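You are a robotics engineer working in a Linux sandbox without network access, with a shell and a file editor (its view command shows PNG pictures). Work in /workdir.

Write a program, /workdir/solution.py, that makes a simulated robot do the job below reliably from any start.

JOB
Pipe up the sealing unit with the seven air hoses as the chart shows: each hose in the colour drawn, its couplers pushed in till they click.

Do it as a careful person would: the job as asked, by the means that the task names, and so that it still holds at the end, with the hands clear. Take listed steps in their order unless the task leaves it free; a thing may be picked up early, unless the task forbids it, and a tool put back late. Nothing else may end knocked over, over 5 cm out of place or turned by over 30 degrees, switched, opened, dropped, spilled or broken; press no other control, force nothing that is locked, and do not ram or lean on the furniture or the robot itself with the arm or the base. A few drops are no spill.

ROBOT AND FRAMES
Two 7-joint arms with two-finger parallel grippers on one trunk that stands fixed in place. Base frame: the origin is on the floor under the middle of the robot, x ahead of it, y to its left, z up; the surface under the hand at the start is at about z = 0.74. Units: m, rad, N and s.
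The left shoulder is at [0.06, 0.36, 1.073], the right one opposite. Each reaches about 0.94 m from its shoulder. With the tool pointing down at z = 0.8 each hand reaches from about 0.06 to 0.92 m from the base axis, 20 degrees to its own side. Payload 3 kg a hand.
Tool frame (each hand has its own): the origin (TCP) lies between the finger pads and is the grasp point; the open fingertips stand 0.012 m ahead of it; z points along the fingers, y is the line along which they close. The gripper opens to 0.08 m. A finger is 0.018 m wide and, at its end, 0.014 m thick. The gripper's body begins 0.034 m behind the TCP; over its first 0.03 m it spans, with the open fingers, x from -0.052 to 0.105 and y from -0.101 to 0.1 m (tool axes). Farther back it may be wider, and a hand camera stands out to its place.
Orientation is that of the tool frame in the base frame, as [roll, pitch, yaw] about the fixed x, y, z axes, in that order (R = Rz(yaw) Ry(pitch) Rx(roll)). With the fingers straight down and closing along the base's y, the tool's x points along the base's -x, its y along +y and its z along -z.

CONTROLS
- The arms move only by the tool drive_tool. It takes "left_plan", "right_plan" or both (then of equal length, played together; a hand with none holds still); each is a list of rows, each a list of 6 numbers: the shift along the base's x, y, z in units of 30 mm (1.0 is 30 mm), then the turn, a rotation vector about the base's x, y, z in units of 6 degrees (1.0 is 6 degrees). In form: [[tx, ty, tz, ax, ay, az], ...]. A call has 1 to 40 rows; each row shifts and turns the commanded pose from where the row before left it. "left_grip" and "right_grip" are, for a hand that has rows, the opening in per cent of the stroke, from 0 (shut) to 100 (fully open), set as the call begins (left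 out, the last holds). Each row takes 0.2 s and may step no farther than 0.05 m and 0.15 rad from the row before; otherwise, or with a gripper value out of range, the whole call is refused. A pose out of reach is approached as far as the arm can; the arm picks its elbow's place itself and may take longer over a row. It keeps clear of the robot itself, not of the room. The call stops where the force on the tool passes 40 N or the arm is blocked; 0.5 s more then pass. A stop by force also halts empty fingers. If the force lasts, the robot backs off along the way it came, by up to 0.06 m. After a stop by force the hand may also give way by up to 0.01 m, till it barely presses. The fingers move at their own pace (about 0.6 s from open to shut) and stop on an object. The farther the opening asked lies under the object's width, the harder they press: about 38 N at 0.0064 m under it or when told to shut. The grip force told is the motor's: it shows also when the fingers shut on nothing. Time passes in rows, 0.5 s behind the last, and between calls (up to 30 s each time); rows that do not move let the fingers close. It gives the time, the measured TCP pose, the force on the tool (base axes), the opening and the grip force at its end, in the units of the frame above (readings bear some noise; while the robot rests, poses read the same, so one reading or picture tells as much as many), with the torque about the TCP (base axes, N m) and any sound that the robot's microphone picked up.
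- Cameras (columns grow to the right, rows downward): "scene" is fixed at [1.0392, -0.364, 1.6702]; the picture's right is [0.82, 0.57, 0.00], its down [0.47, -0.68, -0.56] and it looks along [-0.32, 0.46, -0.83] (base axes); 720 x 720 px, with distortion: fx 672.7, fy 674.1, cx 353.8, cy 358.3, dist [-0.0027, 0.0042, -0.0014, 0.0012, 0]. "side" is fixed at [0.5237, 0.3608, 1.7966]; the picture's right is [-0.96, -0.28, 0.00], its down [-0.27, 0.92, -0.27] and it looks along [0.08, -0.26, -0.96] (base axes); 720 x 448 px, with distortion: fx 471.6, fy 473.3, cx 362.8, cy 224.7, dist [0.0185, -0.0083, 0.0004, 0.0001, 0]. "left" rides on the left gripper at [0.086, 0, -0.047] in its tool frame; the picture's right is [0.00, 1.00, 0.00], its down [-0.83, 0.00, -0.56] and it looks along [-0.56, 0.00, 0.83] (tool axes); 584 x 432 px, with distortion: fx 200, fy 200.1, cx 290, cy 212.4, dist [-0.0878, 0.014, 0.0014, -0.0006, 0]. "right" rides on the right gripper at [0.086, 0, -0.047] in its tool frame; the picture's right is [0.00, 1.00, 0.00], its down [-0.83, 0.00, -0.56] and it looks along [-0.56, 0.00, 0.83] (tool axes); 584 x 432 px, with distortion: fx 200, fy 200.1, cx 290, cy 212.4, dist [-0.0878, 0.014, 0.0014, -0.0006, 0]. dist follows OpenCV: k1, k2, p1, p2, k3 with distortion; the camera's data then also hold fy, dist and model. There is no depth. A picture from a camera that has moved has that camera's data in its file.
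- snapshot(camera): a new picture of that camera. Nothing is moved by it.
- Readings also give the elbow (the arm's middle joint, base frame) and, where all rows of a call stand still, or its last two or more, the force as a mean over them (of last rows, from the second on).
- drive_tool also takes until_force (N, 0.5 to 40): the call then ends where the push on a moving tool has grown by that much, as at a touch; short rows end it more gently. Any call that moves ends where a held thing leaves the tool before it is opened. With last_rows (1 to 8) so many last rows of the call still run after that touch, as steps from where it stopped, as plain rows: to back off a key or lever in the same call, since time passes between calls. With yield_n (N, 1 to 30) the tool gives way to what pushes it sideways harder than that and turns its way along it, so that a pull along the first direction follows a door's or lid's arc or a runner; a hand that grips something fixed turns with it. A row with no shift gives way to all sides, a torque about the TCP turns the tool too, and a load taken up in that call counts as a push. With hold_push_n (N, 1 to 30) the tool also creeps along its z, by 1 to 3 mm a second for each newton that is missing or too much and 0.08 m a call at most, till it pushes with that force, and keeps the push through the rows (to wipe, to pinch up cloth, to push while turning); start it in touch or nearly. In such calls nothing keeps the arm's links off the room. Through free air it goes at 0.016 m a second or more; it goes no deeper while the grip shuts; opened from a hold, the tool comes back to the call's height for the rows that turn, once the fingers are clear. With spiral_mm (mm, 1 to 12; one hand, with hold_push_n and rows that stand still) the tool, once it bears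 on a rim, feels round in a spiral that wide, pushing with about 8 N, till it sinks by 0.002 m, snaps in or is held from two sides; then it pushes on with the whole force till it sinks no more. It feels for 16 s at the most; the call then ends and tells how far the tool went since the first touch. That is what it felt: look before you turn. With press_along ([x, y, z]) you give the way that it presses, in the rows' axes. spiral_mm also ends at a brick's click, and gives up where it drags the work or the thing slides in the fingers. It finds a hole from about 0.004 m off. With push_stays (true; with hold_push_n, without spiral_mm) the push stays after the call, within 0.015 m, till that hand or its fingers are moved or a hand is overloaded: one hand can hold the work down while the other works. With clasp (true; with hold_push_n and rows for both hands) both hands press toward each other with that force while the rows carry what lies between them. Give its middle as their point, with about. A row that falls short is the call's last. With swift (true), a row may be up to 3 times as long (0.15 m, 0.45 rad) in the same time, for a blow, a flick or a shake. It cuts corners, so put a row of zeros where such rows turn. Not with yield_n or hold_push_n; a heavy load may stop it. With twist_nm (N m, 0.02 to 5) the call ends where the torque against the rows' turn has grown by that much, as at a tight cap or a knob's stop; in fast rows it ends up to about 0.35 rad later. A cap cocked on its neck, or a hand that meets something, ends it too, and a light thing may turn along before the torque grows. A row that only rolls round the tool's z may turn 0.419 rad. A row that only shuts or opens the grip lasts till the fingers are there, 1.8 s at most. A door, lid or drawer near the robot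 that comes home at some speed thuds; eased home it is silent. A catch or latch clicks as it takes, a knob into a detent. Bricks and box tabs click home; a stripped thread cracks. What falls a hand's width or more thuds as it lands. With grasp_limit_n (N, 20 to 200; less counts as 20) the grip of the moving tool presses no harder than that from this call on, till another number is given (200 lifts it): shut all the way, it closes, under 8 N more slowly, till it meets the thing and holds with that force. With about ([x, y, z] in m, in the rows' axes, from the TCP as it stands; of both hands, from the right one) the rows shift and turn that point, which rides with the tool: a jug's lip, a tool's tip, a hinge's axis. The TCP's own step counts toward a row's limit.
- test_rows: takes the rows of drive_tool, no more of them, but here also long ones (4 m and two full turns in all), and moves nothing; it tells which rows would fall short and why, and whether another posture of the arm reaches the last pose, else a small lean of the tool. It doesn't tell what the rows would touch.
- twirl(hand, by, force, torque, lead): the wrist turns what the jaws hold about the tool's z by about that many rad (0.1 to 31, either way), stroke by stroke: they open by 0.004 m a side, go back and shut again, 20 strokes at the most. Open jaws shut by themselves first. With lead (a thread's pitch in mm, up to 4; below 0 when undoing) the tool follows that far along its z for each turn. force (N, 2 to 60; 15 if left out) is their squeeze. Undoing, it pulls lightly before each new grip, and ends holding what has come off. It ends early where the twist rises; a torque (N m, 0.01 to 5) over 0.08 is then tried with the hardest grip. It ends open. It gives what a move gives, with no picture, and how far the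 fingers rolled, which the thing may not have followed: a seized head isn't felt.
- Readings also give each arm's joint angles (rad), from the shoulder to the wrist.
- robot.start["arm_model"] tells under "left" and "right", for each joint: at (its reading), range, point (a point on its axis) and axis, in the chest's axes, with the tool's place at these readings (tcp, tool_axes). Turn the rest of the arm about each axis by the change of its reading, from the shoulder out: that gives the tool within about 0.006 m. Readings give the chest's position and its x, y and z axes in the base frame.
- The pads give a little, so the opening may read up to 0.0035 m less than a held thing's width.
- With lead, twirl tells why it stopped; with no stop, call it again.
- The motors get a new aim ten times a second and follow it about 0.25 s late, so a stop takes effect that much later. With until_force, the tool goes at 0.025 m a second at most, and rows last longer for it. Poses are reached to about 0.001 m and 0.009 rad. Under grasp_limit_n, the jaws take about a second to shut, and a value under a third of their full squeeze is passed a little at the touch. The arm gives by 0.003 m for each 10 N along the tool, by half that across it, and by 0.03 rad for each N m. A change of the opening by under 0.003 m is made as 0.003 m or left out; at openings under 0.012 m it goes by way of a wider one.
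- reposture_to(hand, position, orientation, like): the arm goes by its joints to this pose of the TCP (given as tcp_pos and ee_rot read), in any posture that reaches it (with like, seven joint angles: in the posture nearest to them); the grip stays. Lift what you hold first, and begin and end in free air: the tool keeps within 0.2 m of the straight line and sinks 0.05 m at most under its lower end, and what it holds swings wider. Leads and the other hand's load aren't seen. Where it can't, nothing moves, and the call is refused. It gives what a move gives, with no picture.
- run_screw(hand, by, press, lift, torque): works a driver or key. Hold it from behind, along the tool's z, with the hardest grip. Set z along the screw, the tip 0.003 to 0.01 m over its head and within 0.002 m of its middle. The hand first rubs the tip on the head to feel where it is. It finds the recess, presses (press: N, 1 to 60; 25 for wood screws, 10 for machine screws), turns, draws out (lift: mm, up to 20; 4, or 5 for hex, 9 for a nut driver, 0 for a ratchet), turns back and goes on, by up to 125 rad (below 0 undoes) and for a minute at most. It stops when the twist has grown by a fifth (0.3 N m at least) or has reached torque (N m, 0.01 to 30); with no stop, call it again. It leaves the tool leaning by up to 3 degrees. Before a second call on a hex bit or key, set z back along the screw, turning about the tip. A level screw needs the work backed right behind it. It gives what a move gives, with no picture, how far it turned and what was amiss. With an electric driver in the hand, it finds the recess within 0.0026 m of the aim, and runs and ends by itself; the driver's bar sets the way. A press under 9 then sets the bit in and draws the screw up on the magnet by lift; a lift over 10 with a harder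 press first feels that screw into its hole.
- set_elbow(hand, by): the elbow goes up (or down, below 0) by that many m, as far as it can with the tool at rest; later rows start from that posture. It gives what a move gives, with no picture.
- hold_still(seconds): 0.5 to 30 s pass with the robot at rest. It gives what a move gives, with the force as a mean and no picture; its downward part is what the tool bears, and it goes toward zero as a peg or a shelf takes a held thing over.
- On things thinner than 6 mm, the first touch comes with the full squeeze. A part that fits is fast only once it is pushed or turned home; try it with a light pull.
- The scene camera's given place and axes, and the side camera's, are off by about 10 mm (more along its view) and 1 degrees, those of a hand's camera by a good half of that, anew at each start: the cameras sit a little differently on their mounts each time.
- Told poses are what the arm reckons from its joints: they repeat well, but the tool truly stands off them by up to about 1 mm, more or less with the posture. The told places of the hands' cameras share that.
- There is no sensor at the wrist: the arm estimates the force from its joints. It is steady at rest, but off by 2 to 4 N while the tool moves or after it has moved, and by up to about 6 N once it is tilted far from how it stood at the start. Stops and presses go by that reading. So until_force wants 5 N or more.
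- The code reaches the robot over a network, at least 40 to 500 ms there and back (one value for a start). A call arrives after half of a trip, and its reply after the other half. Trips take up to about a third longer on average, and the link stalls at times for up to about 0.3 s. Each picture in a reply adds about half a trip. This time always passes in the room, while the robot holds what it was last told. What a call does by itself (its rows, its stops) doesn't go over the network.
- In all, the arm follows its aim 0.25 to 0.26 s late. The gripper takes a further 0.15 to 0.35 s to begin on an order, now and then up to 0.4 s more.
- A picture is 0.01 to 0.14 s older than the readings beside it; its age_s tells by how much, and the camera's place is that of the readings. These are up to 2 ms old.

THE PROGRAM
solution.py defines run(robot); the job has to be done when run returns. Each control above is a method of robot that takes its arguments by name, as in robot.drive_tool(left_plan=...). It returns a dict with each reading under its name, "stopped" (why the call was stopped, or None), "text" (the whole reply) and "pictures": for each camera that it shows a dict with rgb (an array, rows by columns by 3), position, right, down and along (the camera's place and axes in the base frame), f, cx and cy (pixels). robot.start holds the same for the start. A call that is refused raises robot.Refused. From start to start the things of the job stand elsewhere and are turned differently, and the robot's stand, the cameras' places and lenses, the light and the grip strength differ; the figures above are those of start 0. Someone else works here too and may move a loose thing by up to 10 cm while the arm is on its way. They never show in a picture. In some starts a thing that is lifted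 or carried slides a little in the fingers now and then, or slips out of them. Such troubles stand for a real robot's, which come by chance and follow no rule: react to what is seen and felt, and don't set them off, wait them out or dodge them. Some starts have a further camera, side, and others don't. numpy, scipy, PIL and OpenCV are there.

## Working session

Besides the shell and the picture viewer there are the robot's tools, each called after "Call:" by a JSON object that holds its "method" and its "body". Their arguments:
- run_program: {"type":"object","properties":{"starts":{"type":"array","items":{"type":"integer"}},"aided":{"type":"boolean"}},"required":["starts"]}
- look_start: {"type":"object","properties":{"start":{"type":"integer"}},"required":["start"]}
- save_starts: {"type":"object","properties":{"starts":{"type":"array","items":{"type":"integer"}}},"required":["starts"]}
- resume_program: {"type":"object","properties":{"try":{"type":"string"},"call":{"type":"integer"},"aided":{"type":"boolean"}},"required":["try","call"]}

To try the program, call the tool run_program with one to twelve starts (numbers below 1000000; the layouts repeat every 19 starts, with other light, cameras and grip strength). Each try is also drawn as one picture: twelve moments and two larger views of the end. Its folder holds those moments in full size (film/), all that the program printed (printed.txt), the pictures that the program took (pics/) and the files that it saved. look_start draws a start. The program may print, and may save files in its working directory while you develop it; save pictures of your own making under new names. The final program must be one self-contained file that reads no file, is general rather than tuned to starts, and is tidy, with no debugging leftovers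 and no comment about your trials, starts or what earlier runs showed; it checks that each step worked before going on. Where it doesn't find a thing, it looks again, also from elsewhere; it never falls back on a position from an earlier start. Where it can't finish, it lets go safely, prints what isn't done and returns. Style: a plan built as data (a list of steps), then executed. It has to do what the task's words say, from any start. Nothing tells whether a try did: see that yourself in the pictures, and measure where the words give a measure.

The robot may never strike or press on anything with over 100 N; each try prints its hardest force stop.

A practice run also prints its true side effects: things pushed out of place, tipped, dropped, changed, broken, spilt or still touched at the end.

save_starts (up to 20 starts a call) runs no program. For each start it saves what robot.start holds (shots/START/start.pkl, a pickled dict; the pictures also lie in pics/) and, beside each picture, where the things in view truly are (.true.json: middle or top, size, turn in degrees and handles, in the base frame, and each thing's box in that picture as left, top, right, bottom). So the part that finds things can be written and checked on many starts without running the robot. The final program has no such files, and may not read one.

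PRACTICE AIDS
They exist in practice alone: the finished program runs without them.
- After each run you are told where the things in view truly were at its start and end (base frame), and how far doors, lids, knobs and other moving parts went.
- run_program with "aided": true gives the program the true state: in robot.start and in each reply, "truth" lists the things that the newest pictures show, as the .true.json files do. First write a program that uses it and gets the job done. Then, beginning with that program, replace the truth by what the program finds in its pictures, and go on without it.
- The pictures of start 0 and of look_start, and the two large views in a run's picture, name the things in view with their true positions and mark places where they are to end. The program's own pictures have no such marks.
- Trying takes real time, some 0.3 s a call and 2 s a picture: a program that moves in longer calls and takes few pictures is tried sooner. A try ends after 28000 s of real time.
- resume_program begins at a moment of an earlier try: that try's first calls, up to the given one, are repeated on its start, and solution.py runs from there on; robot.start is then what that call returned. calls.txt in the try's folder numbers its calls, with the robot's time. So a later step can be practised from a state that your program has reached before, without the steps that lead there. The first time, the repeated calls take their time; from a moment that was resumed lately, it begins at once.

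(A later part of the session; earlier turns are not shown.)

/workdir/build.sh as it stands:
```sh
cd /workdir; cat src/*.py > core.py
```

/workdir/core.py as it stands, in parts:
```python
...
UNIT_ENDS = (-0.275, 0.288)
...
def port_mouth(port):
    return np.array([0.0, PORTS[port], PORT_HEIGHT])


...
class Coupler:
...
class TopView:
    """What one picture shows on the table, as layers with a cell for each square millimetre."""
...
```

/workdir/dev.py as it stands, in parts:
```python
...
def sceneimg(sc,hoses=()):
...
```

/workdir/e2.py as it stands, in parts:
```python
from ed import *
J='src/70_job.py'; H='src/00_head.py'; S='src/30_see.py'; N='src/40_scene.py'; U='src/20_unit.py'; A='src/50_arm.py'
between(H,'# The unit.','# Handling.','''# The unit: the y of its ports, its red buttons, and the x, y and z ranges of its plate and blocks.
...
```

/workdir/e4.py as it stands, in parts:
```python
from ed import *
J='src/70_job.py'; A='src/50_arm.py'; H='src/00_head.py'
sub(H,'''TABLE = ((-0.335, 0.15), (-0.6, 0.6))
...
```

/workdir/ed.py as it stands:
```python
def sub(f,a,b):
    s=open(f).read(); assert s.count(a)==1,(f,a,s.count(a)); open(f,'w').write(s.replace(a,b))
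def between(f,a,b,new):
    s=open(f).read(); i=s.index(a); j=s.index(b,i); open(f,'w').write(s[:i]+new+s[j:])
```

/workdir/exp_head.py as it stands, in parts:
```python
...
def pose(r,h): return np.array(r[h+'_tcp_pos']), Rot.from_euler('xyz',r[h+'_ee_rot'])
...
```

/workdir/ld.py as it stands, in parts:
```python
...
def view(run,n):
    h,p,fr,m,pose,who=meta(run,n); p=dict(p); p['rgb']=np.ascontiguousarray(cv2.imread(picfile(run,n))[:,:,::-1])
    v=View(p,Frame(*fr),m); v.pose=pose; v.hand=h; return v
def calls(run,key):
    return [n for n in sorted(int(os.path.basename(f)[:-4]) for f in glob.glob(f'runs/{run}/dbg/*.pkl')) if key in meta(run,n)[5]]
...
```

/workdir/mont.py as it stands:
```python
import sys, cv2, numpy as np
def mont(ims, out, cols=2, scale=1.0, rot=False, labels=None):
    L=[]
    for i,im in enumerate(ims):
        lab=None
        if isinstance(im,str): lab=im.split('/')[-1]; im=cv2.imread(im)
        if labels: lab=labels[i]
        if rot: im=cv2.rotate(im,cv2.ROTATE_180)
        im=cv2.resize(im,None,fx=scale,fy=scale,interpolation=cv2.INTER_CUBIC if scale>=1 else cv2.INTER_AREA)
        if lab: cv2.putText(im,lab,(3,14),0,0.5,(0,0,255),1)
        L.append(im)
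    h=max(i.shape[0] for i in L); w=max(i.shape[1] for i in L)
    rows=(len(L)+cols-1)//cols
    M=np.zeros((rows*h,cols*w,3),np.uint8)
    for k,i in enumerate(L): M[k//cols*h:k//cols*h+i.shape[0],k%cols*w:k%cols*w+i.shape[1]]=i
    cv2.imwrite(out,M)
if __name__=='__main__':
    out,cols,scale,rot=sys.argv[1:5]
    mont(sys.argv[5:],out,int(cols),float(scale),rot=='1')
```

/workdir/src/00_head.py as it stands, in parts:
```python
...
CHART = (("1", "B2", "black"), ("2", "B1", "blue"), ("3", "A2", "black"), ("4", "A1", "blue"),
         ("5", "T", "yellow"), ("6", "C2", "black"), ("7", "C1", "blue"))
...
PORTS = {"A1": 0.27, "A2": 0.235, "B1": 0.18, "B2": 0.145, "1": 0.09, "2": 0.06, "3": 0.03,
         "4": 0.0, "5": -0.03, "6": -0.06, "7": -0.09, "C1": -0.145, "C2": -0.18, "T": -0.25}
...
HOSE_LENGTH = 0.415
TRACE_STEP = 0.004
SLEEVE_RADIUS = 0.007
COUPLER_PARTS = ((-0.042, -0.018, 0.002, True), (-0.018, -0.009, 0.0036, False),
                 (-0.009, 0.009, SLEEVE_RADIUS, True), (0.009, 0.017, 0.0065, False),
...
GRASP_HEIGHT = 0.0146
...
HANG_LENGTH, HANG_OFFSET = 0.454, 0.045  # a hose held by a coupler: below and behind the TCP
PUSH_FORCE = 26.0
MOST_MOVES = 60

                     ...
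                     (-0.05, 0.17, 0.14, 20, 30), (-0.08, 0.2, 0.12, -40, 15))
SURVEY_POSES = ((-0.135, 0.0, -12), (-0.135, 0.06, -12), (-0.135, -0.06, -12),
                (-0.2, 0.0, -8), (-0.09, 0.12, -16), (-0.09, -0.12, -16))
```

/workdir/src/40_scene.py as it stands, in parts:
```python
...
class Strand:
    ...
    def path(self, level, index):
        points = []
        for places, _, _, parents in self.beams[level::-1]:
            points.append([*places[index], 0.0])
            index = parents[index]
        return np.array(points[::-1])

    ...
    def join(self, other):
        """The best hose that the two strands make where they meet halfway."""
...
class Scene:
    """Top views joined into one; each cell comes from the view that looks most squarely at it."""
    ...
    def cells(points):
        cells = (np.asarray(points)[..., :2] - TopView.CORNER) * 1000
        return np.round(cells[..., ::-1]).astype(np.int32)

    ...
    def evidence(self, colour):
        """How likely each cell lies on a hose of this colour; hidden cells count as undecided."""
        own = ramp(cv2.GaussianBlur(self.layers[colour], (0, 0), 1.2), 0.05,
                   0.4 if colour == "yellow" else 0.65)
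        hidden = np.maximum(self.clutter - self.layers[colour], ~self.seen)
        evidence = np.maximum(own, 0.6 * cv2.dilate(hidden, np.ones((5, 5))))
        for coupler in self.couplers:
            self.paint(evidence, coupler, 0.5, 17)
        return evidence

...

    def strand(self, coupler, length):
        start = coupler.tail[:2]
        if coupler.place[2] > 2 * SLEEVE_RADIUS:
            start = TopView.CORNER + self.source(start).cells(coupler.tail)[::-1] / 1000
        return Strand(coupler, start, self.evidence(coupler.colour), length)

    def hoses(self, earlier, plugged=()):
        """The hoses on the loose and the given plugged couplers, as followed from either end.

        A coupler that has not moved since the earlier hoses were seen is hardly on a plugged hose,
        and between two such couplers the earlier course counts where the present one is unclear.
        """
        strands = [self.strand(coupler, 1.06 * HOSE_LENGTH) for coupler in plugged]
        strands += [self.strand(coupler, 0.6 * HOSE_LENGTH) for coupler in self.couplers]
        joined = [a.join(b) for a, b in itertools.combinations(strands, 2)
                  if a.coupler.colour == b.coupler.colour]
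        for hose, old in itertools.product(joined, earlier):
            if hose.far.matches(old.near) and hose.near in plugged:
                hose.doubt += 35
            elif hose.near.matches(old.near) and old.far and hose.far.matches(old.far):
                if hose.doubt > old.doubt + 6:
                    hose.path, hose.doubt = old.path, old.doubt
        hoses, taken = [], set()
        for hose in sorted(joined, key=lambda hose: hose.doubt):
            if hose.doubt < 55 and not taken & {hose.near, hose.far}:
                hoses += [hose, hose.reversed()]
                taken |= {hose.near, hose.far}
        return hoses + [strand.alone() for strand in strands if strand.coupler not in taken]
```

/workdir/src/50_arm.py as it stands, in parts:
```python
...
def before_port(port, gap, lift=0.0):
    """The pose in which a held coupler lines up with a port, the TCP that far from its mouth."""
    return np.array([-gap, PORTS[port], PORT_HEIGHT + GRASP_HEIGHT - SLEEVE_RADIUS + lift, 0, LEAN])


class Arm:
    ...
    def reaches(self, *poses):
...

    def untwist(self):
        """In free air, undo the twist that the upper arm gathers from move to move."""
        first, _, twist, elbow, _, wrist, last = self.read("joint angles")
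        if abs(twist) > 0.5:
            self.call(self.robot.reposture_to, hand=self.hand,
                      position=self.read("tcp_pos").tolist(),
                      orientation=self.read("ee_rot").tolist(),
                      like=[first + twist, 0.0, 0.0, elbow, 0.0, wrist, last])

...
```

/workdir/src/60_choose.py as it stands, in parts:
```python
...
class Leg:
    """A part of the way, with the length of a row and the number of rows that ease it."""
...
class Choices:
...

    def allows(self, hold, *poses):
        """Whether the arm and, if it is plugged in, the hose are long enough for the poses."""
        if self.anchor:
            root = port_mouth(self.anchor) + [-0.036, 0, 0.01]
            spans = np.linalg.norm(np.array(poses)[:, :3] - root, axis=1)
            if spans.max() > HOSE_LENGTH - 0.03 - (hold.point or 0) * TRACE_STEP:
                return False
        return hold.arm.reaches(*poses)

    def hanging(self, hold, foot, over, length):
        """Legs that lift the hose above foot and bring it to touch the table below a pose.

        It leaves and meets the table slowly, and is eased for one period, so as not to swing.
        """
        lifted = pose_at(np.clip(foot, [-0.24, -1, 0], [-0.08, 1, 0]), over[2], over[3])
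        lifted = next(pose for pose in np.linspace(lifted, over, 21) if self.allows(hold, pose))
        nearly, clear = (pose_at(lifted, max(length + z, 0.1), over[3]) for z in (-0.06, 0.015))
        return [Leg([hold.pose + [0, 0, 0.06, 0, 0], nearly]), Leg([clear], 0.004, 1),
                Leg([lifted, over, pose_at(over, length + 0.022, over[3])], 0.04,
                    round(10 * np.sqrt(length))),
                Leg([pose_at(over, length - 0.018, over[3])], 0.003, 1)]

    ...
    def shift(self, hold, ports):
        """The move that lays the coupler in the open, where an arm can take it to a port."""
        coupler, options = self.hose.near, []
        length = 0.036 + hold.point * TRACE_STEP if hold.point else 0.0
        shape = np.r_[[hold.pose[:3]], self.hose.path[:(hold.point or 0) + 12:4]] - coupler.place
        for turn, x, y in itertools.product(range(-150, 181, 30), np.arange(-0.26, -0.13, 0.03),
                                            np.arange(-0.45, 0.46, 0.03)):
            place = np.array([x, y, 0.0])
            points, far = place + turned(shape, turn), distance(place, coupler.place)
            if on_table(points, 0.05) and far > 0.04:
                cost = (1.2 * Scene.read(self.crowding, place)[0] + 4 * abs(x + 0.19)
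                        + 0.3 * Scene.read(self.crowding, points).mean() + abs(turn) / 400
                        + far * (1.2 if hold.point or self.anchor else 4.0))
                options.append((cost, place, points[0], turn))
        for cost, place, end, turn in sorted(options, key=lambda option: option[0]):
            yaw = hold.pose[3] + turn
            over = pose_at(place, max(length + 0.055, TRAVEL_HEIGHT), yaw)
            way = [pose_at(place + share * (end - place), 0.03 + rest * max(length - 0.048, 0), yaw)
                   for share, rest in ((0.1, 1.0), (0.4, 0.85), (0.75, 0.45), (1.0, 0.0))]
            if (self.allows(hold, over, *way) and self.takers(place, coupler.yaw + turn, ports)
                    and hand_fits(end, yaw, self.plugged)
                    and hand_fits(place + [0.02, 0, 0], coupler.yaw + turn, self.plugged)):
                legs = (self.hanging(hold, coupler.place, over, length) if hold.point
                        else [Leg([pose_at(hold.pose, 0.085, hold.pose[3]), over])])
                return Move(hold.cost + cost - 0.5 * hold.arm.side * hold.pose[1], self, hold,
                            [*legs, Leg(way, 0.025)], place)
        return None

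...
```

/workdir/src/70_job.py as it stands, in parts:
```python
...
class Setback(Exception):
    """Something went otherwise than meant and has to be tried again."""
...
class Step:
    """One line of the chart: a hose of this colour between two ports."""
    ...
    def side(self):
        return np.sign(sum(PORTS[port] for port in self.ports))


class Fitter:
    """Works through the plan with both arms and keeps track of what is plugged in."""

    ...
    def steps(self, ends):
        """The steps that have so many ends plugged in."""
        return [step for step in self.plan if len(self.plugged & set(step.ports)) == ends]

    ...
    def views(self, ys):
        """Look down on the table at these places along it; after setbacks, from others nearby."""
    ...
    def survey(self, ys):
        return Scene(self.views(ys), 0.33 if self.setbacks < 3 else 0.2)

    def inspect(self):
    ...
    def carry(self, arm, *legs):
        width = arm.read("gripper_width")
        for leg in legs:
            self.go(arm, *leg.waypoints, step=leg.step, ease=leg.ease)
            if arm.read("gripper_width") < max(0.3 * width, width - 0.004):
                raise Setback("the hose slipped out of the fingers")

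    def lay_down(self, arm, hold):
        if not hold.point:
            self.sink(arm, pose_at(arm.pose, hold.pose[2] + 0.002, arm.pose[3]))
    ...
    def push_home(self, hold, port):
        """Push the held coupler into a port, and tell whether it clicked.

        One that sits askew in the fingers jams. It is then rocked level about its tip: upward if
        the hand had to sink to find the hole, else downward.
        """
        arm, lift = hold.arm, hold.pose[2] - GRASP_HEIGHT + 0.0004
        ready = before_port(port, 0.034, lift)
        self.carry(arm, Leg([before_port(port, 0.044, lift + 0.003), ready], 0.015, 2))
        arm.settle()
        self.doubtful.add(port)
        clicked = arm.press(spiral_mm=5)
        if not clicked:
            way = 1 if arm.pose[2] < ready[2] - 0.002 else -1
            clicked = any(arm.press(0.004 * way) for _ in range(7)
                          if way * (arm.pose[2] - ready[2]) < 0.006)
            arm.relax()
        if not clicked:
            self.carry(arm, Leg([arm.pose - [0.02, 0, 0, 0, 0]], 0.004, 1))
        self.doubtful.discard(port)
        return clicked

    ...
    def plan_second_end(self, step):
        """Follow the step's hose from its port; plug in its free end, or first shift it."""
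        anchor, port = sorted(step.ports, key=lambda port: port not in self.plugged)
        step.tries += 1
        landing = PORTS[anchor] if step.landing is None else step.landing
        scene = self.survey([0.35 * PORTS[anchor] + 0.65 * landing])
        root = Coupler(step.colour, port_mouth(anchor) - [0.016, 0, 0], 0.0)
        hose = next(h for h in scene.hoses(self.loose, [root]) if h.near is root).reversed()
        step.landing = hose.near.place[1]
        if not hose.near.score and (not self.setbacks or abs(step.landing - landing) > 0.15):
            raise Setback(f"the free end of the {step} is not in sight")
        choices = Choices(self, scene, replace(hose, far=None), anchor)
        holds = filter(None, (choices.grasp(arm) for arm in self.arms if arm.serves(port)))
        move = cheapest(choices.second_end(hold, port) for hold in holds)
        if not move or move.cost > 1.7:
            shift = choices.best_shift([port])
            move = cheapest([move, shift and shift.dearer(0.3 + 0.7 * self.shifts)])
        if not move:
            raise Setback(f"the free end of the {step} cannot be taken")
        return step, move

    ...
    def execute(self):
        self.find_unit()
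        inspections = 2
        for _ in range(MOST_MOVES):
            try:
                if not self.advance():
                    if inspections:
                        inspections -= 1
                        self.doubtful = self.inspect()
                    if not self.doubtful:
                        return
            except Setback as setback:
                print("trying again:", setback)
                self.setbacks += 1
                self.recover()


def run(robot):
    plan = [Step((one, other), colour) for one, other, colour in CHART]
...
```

```bash
cd /workdir && grep -v '    \. ' runs/032_start102/out.txt | awk 'match($0,/c[0-9]+\]/){n=substr($0,RSTART+1,RLENGTH-2)+0; if(n>=228&&n<=445)print}' | grep -v -E "FEEL|not plugged" | sed -E 's/  */ /g' | cut -c1-120; R=runs/032_start102/dbg; ls $R/*scene.jpg | xargs -n1 basename | tr '\n' ' '; python3 - <<'E'
from mont import mont
import cv2
R='runs/032_start102/dbg/'
import glob
F=[f for f in sorted(glob.glob(R+'*scene.jpg')) if 228<=int(f[-13:-10])<=350]
mont([cv2.imread(f)[:,60:700] for f in F],'v/a.jpg',3,.8,False,[f[-13:-10] for f in F])
E
```

```text
[622s c234] MOVE l black 3 0 cost 2.34 hold 0.07 None [ -0.187 0.444 -56. ] -> [-0.195 0.256]
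[671s c247] black hose from 3 to A2: clicked into port 3
[678s c252] trying again: the free end of the black hose from 3 to A2 is not in sight
[683s c254] MOVE l black shift 1 cost 0.57 hold 0.03 10 [-0.097 0.138 8.334] -> [-0.17 0.27]
[695s c259] trying again: the fingers closed to 0.0 mm
[700s c263] MOVE l black shift 1 cost 2.88 hold 2.20 18 [-0.158 0.073 23.334] -> [-0.17 0.27]
[735s c281] INSPECT {'2', '1'}
[757s c295] trying again: the free end of the black hose from 1 to B2 cannot be taken
[763s c297] trying again: the free end of the black hose from 1 to B2 cannot be taken
[769s c299] MOVE l blue 2 1 cost 9.37 hold 9.31 None [ -0.111 0.136 -29. ] -> [-0.111 0.136]
[788s c305] DROP not held at [-0.166 0.088 0.157 -6.395 10. ]
[791s c307] trying again: the hose slipped out of the fingers
[794s c310] MOVE l black shift 1 cost 3.00 hold 0.79 38 [ -0.232 0.087 -90.294] -> [-0.14 -0. ]
[847s c330] INSPECT {'3'}
[863s c339] MOVE l black shift 1 cost 3.21 hold 1.28 27 [-0.209 0.17 24.695] -> [-0.17 0.27]
[878s c343] trying again: something lies under the fingers
[881s c346] MOVE l blue 2 1 cost 0.87 hold 0.85 None [ -0.1 0.062 -19. ] -> [-0.1 0.062]
[907s c355] blue hose from 2 to B1: clicked into port 2
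[912s c359] MOVE l black 1 1 cost 7.43 hold 7.43 None [-0.085 0.184 21.5 ] -> [-0.085 0.184]
[938s c368] black hose from 1 to B2: clicked into port 1
[951s c377] MOVE l black shift 0 cost 2.72 hold 0.08 52 [-0.286 0.073 46.459] -> [-0.2 0.12]
[1007s c396] INSPECT {'2'}
[1019s c404] trying again: the free end of the blue hose from 2 to B1 is not in sight
[1026s c406] MOVE l blue 2 1 cost 0.15 hold 0.13 None [ -0.136 0.4 117. ] -> [-0.136 0.4 ]
[1064s c418] blue hose from 2 to B1: clicked into port 2
[1077s c427] MOVE l black 3 0 cost 1.73 hold 0.06 None [ -0.223 0.125 -50.75 ] -> [-0.195 0.256]
029_scene.jpg 047_scene.jpg 065_scene.jpg 076_scene.jpg 090_scene.jpg 107_scene.jpg 128_scene.jpg 146_scene.jpg 158_scene.jpg 176_scene.jpg 196_scene.jpg 214_scene.jpg 234_scene.jpg 252_scene.jpg 254_scene.jpg 263_scene.jpg 295_scene.jpg 297_scene.jpg 299_scene.jpg 310_scene.jpg 339_scene.jpg 346_scene.jpg 359_scene.jpg 377_scene.jpg 404_scene.jpg 406_scene.jpg 427_scene.jpg 451_scene.jpg 469_scene.jpg 488_scene.jpg 506_scene.jpg 524_scene.jpg 541_scene.jpg 562_scene.jpg 579_scene.jpg 
```

View /workdir/v/a.jpg

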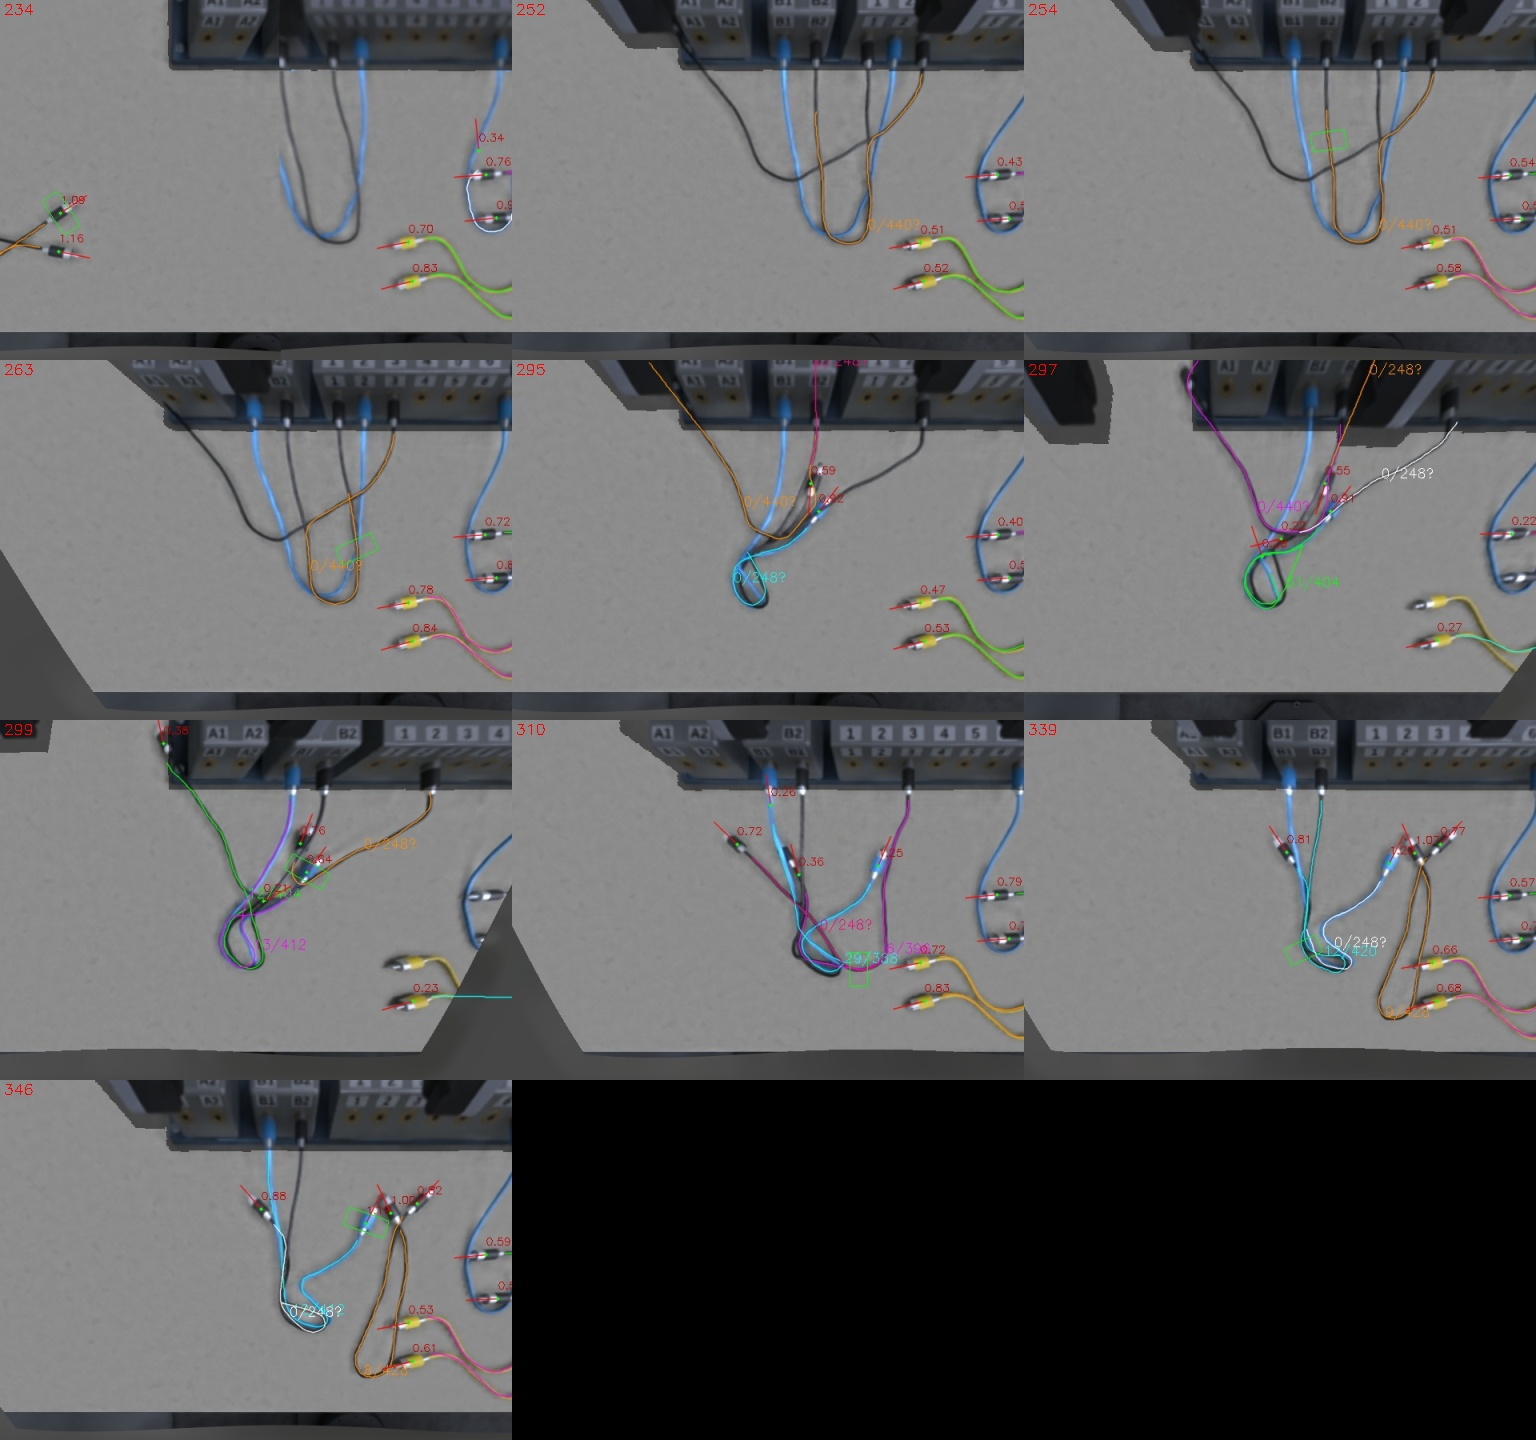

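```bash
cd /workdir && python3 - <<'E'
from ed import *
f='src/40_scene.py'
sub(f,'''    def hoses(self, earlier, plugged=()):
''','''    def set_aside(self, one, other):
        """Let the hose between two plugged couplers count as mere clutter."""
        hose = self.strand(one).join(self.strand(other))
        if hose.doubt < MOST_DOUBT:
            cv2.polylines(self.layers[one.colour], [self.cells(hose.path)], False, 0, 7)

    def hoses(self, earlier, plugged=()):
''')
sub(f,'def strand(self, coupler, length):','def strand(self, coupler, length=0.6 * HOSE_LENGTH):')
sub(f,'self.strand(coupler, 0.6 * HOSE_LENGTH) for','self.strand(coupler) for')
sub(f,'hose.doubt < 55 and','hose.doubt < MOST_DOUBT and')
sub('src/00_head.py','''TRACE_STEP = 0.004
''','''TRACE_STEP = 0.004
MOST_DOUBT = 55.0  # of a traced course that is still taken for a hose
''')
sub('src/00_head.py','MOST_MOVES = 60','MOST_MOVES, MOST_SETBACKS = 90, 18')
f='src/70_job.py'
sub(f,'''        return np.sign(sum(PORTS[port] for port in self.ports))
''','''        return np.sign(sum(PORTS[port] for port in self.ports))

    def coupler_in(self, port):
        return Coupler(self.colour, port_mouth(port) - [0.016, 0, 0], 0.0)
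''')
sub(f,'''        return Scene(self.views(ys), 0.33 if self.setbacks < 3 else 0.2)
''','''        scene = Scene(self.views(ys), 0.33 if self.setbacks < 3 else 0.2)
        for step in self.steps(2):
            scene.set_aside(*map(step.coupler_in, step.ports))
        return scene
''')
sub(f,'''        root = Coupler(step.colour, port_mouth(anchor) - [0.016, 0, 0], 0.0)
''','''        root = step.coupler_in(anchor)
''')
sub(f,'''        step.landing = hose.near.place[1]
        if not hose.near.score and (not self.setbacks or abs(step.landing - landing) > 0.15):
''','''        elsewhere = abs(hose.near.place[1] - landing) > 0.15
        if hose.near.score or elsewhere:
            step.landing = hose.near.place[1]
        if not hose.near.score and (self.setbacks < 3 or elsewhere):
''')
sub(f,'''                print("trying again:", setback)
                self.setbacks += 1
''','''                self.setbacks += 1
                if self.setbacks > MOST_SETBACKS:
                    raise
                print("trying again:", setback)
''')
sub('src/00_head.py','''SURVEY_POSES = ((-0.135, 0.0, -12), (-0.135, 0.06, -12), (-0.135, -0.06, -12),
                (-0.2, 0.0, -8), (-0.09, 0.12, -16), (-0.09, -0.12, -16))''','''SURVEY_POSES = ((-0.135, 0.0, -12), (-0.135, 0.06, -12), (-0.09, -0.12, -16),
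                (-0.09, 0.12, -16), (-0.135, -0.06, -12), (-0.2, 0.0, -8))''')
sub(f,'''        ready = before_port(port, 0.034, lift)
        self.carry(arm, Leg([before_port(port, 0.044, lift + 0.003), ready], 0.015, 2))
''','''        ready = before_port(port, 0.034, lift) + [0, 0, 0, 0, PUSH_SAG]
        self.carry(arm, Leg([ready + [-0.01, 0, 0.003, 0, 0], ready], 0.015, 2))
''')
sub(f,'hold.pose[2] - GRASP_HEIGHT + 0.0004','hold.pose[2] - GRASP_HEIGHT - 0.0005')
sub(f,'if way * (arm.pose[2] - ready[2]) < 0.006)','if way * (arm.pose[2] - ready[2]) < 0.006 and arm.pose[0] < -0.0115)')
sub('src/00_head.py','PUSH_FORCE = 26.0\n','PUSH_FORCE, PUSH_SAG = 26.0, 2.5  # the push tips the hand forward by about this angle\n')
sub(f,'''                raise Setback("the hose slipped out of the fingers")
''','''                raise Setback("the hose slipped out of the fingers")
            if leg is legs[0] and arm.pose[2] > 0.15:
                arm.untwist(0.7)
''')
sub('src/50_arm.py','def untwist(self):','def untwist(self, most=0.5):')
sub('src/50_arm.py','if abs(twist) > 0.5:','if abs(twist) > most:')
sub('src/50_arm.py','undo the twist that the upper','undo the twist (rad) that the upper')
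f='src/60_choose.py'
between(f,'    def allows(','    def hanging(','''    def slack(self, places):
        """The length that a plugged hose has to spare with its free end at these places."""
        root = port_mouth(self.anchor) + [-0.036, 0, 0.01]
        return HOSE_LENGTH - np.linalg.norm(np.array(places)[:, :3] - root, axis=1).max()

    def allows(self, hold, *poses):
        """Whether the arm and, if it is plugged in, the hose are long enough for the poses."""
        needed = 0.06 + hold.point * TRACE_STEP if hold.point else 0.03
        return (not self.anchor or self.slack(poses) > needed) and hold.arm.reaches(*poses)

''')
sub(f,'''                        + far * (1.2 if hold.point or self.anchor else 4.0))
''','''                        + far * (1.2 if hold.point or self.anchor else 4.0))
                if self.anchor:  # a hose with much slack arches and stands its coupler on end
                    cost += 2.5 * max(self.slack([place]) - 0.1, 0)
''')
E
sh build.sh; sed -n 1,40p dev.py | grep -n "def " ; cat > t25.py <<'E'
from ld import *
from mont import mont
import multiprocessing as mp, sys
def scene_at(R,n):
    S=[int(os.path.basename(f)[:-6]) for f in glob.glob(f'runs/{R}/dbg/*.state')]; s=max(k for k in S if k<n); st=pickle.load(open(f'runs/{R}/dbg/{s:03d}.state','rb'))
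    N=[k for k in calls(R,'views') if s<k<=n]
    if len(N)>3: return None
    plan=[Step((a,b),c) for a,b,c in CHART]; sc=Scene([view(R,k) for k in N]); done=[]
    for p in plan:
        if set(p.ports)<=st['plugged']:
            a,b=map(p.coupler_in,p.ports); done.append(sc.strand(a).join(sc.strand(b))); sc.set_aside(a,b)
    roots=[p.coupler_in(q) for p in plan for q in p.ports if set(p.ports)&st['plugged']=={q}]
    return sc,done,sc.hoses([],roots[:1])
def one(a):
    cv2.setNumThreads(1); r=scene_at(*a)
    if r: return a,[round(h.doubt) for h in r[1]],sceneimg(r[0],r[1]+r[2])[120:570,160:1060]
if __name__=='__main__':
    J=[('032_start102',252),('032_start102',263),('023_start63',335),('023_start63',349)]
    for R in ('023_start53','023_start60','023_start69','032_start112'):
        J+=[(R,int(f[-13:-10])) for f in sorted(glob.glob(f'runs/{R}/dbg/*scene.jpg'))[-2:]]
    with mp.Pool(2) as p: O=[o for o in p.map(one,J) if o]
    for o in O: print(*o[:2])
    mont([o[2] for o in O],'v/a.jpg',3,.66)
E
python3 t25.py
```

```text
3:def loadpic(f):
7:def zoom(im,x0,y0,x1,y1,s,grid=20):
15:def Kof(p): return np.array([[p['f'],0,p['cx']],[0,p['fy'],p['cy']],[0,0,1.]])
16:def Rof(p):
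18:def rays(p,uv):
22:def tri(os,ds):
25:def proj(p,X,R=None,t=None):
30:def topimg(tv,layers=False):
38:def tpx(p): 
40:def drawc(im,cs,txt=True):
('032_start102', 252) [14, 14, 17]
('032_start102', 263) [18, 14, 13]
('023_start63', 335) [18, 146, 12, 9, 36, 17]
('023_start63', 349) [17, 7, 32, 17, 31, 33]
('023_start53', 404) [38, 9, 35, 7, 76, 15]
('023_start53', 423) [22, 10, 16, 15, 28, 16]
('023_start60', 313) [27, 34, 30, 8, 168, 13]
('023_start60', 331) [23, 37, 15, 30, 17, 11]
('023_start69', 375) [18, 12, 27, 22, 9, 20]
('023_start69', 389) [25, 6, 18, 16, 14, 20]
('032_start112', 409) [16, 144, 25, 14, 6, 120]
('032_start112', 425) [13, 21, 52, 24, 13, 18]
```

View /workdir/v/a.jpg

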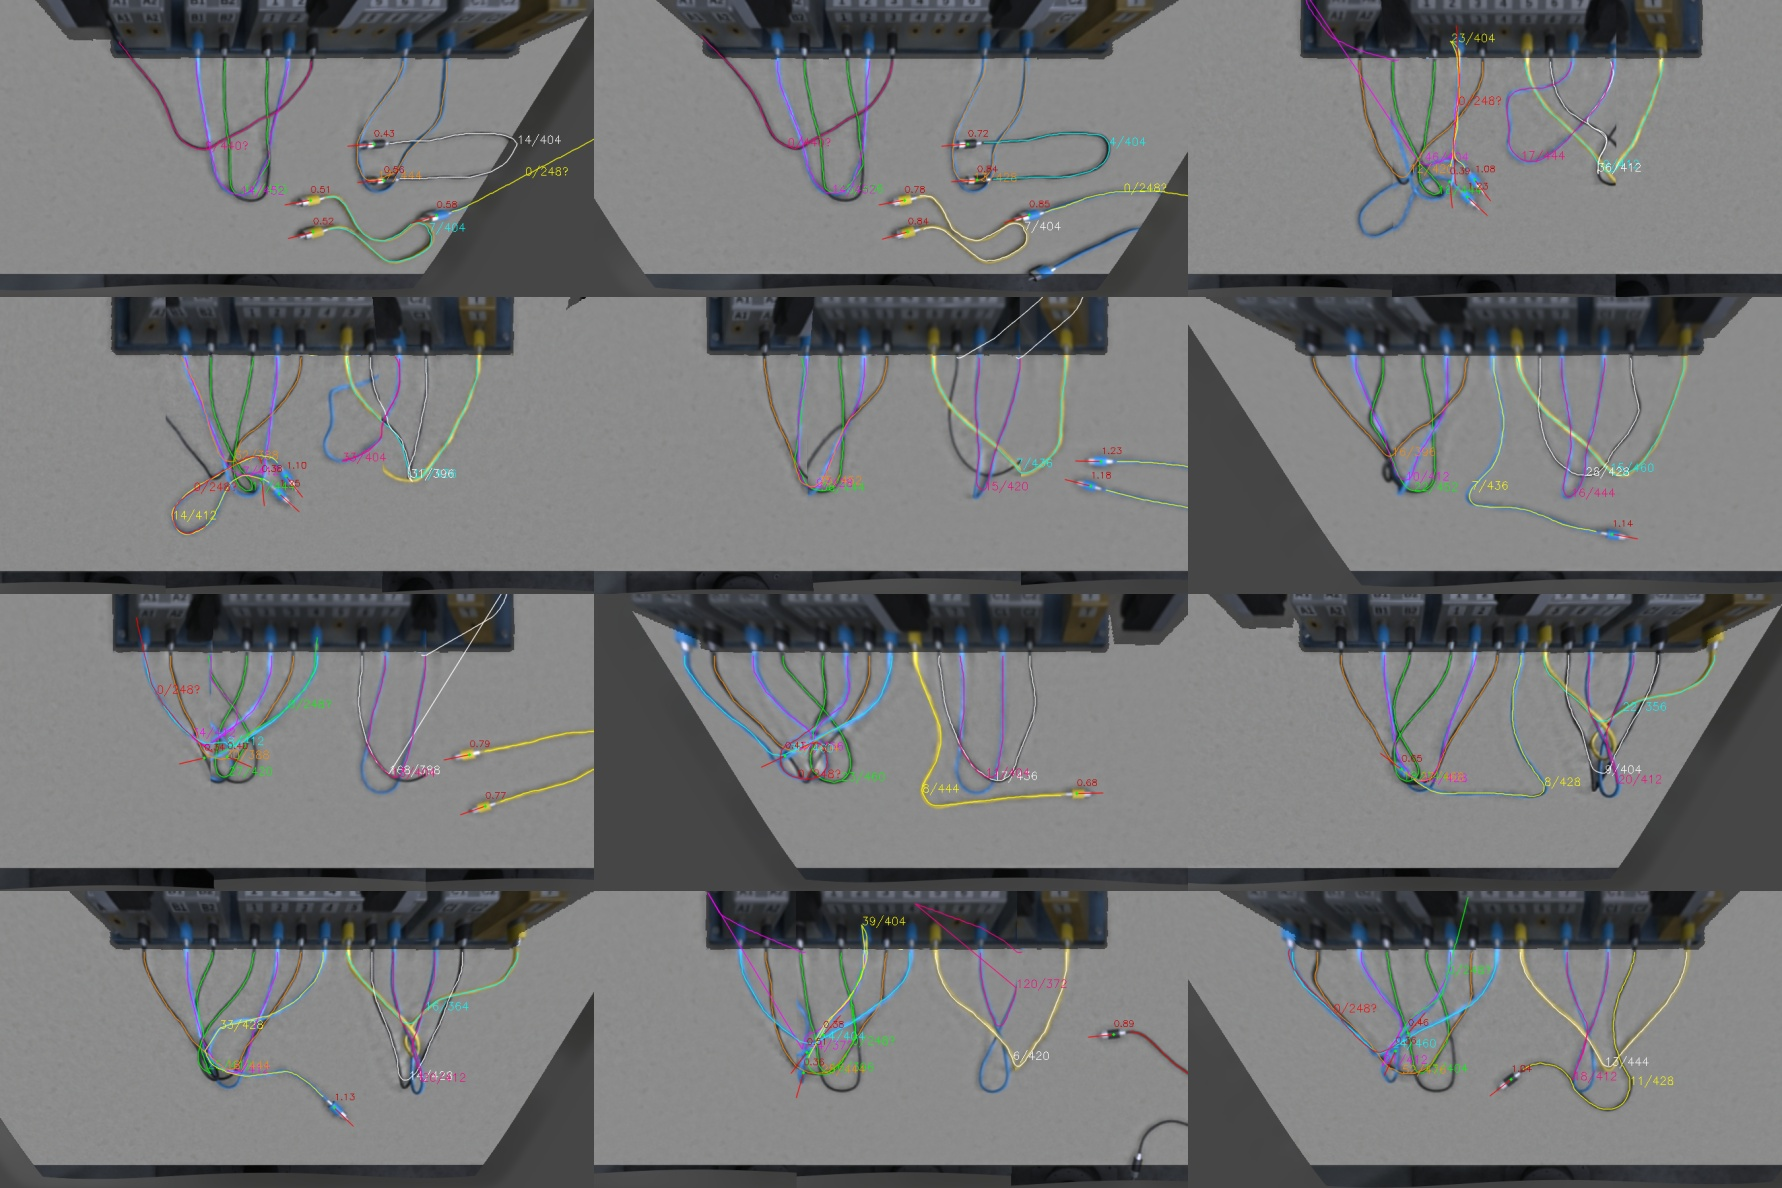

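```bash
cd /workdir && python3 - <<'E'
from ed import *
f='src/40_scene.py'
sub(f,'''        hidden = np.maximum(self.clutter - self.layers[colour], ~self.seen)
''','''        x, y = TopView.POINTS[..., 0], TopView.POINTS[..., 1]
        on_unit = (x > 0.0) & (y > UNIT_ENDS[0]) & (y < UNIT_ENDS[1])
        hidden = np.maximum(self.clutter - self.layers[colour], ~self.seen)
        hidden[on_unit] *= 0.3
''')
E
sh build.sh; python3 t25.py
```

```text
('032_start102', 252) [13, 14, 17]
('032_start102', 263) [18, 14, 13]
('023_start63', 335) [18, 55, 12, 9, 36, 17]
('023_start63', 349) [17, 7, 37, 17, 31, 33]
('023_start53', 404) [38, 9, 35, 7, 84, 15]
('023_start53', 423) [22, 10, 16, 14, 28, 16]
('023_start60', 313) [27, 34, 30, 8, 155, 13]
('023_start60', 331) [22, 37, 15, 30, 17, 11]
('023_start69', 375) [18, 12, 27, 22, 9, 20]
('023_start69', 389) [25, 5, 17, 16, 14, 20]
('032_start112', 409) [16, 77, 25, 14, 6, 56]
('032_start112', 425) [13, 22, 52, 24, 13, 18]
```

```bash
cd /workdir && cat sol_dev.py; cp sol_dev.py solution.py; awk 'length>100' core.py; python3 -m pyflakes core.py 2>&1 | head
```

```text
import sys; sys.path.insert(0,'/workdir')
from devrun import run
python3.13: No module named pyflakes
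```

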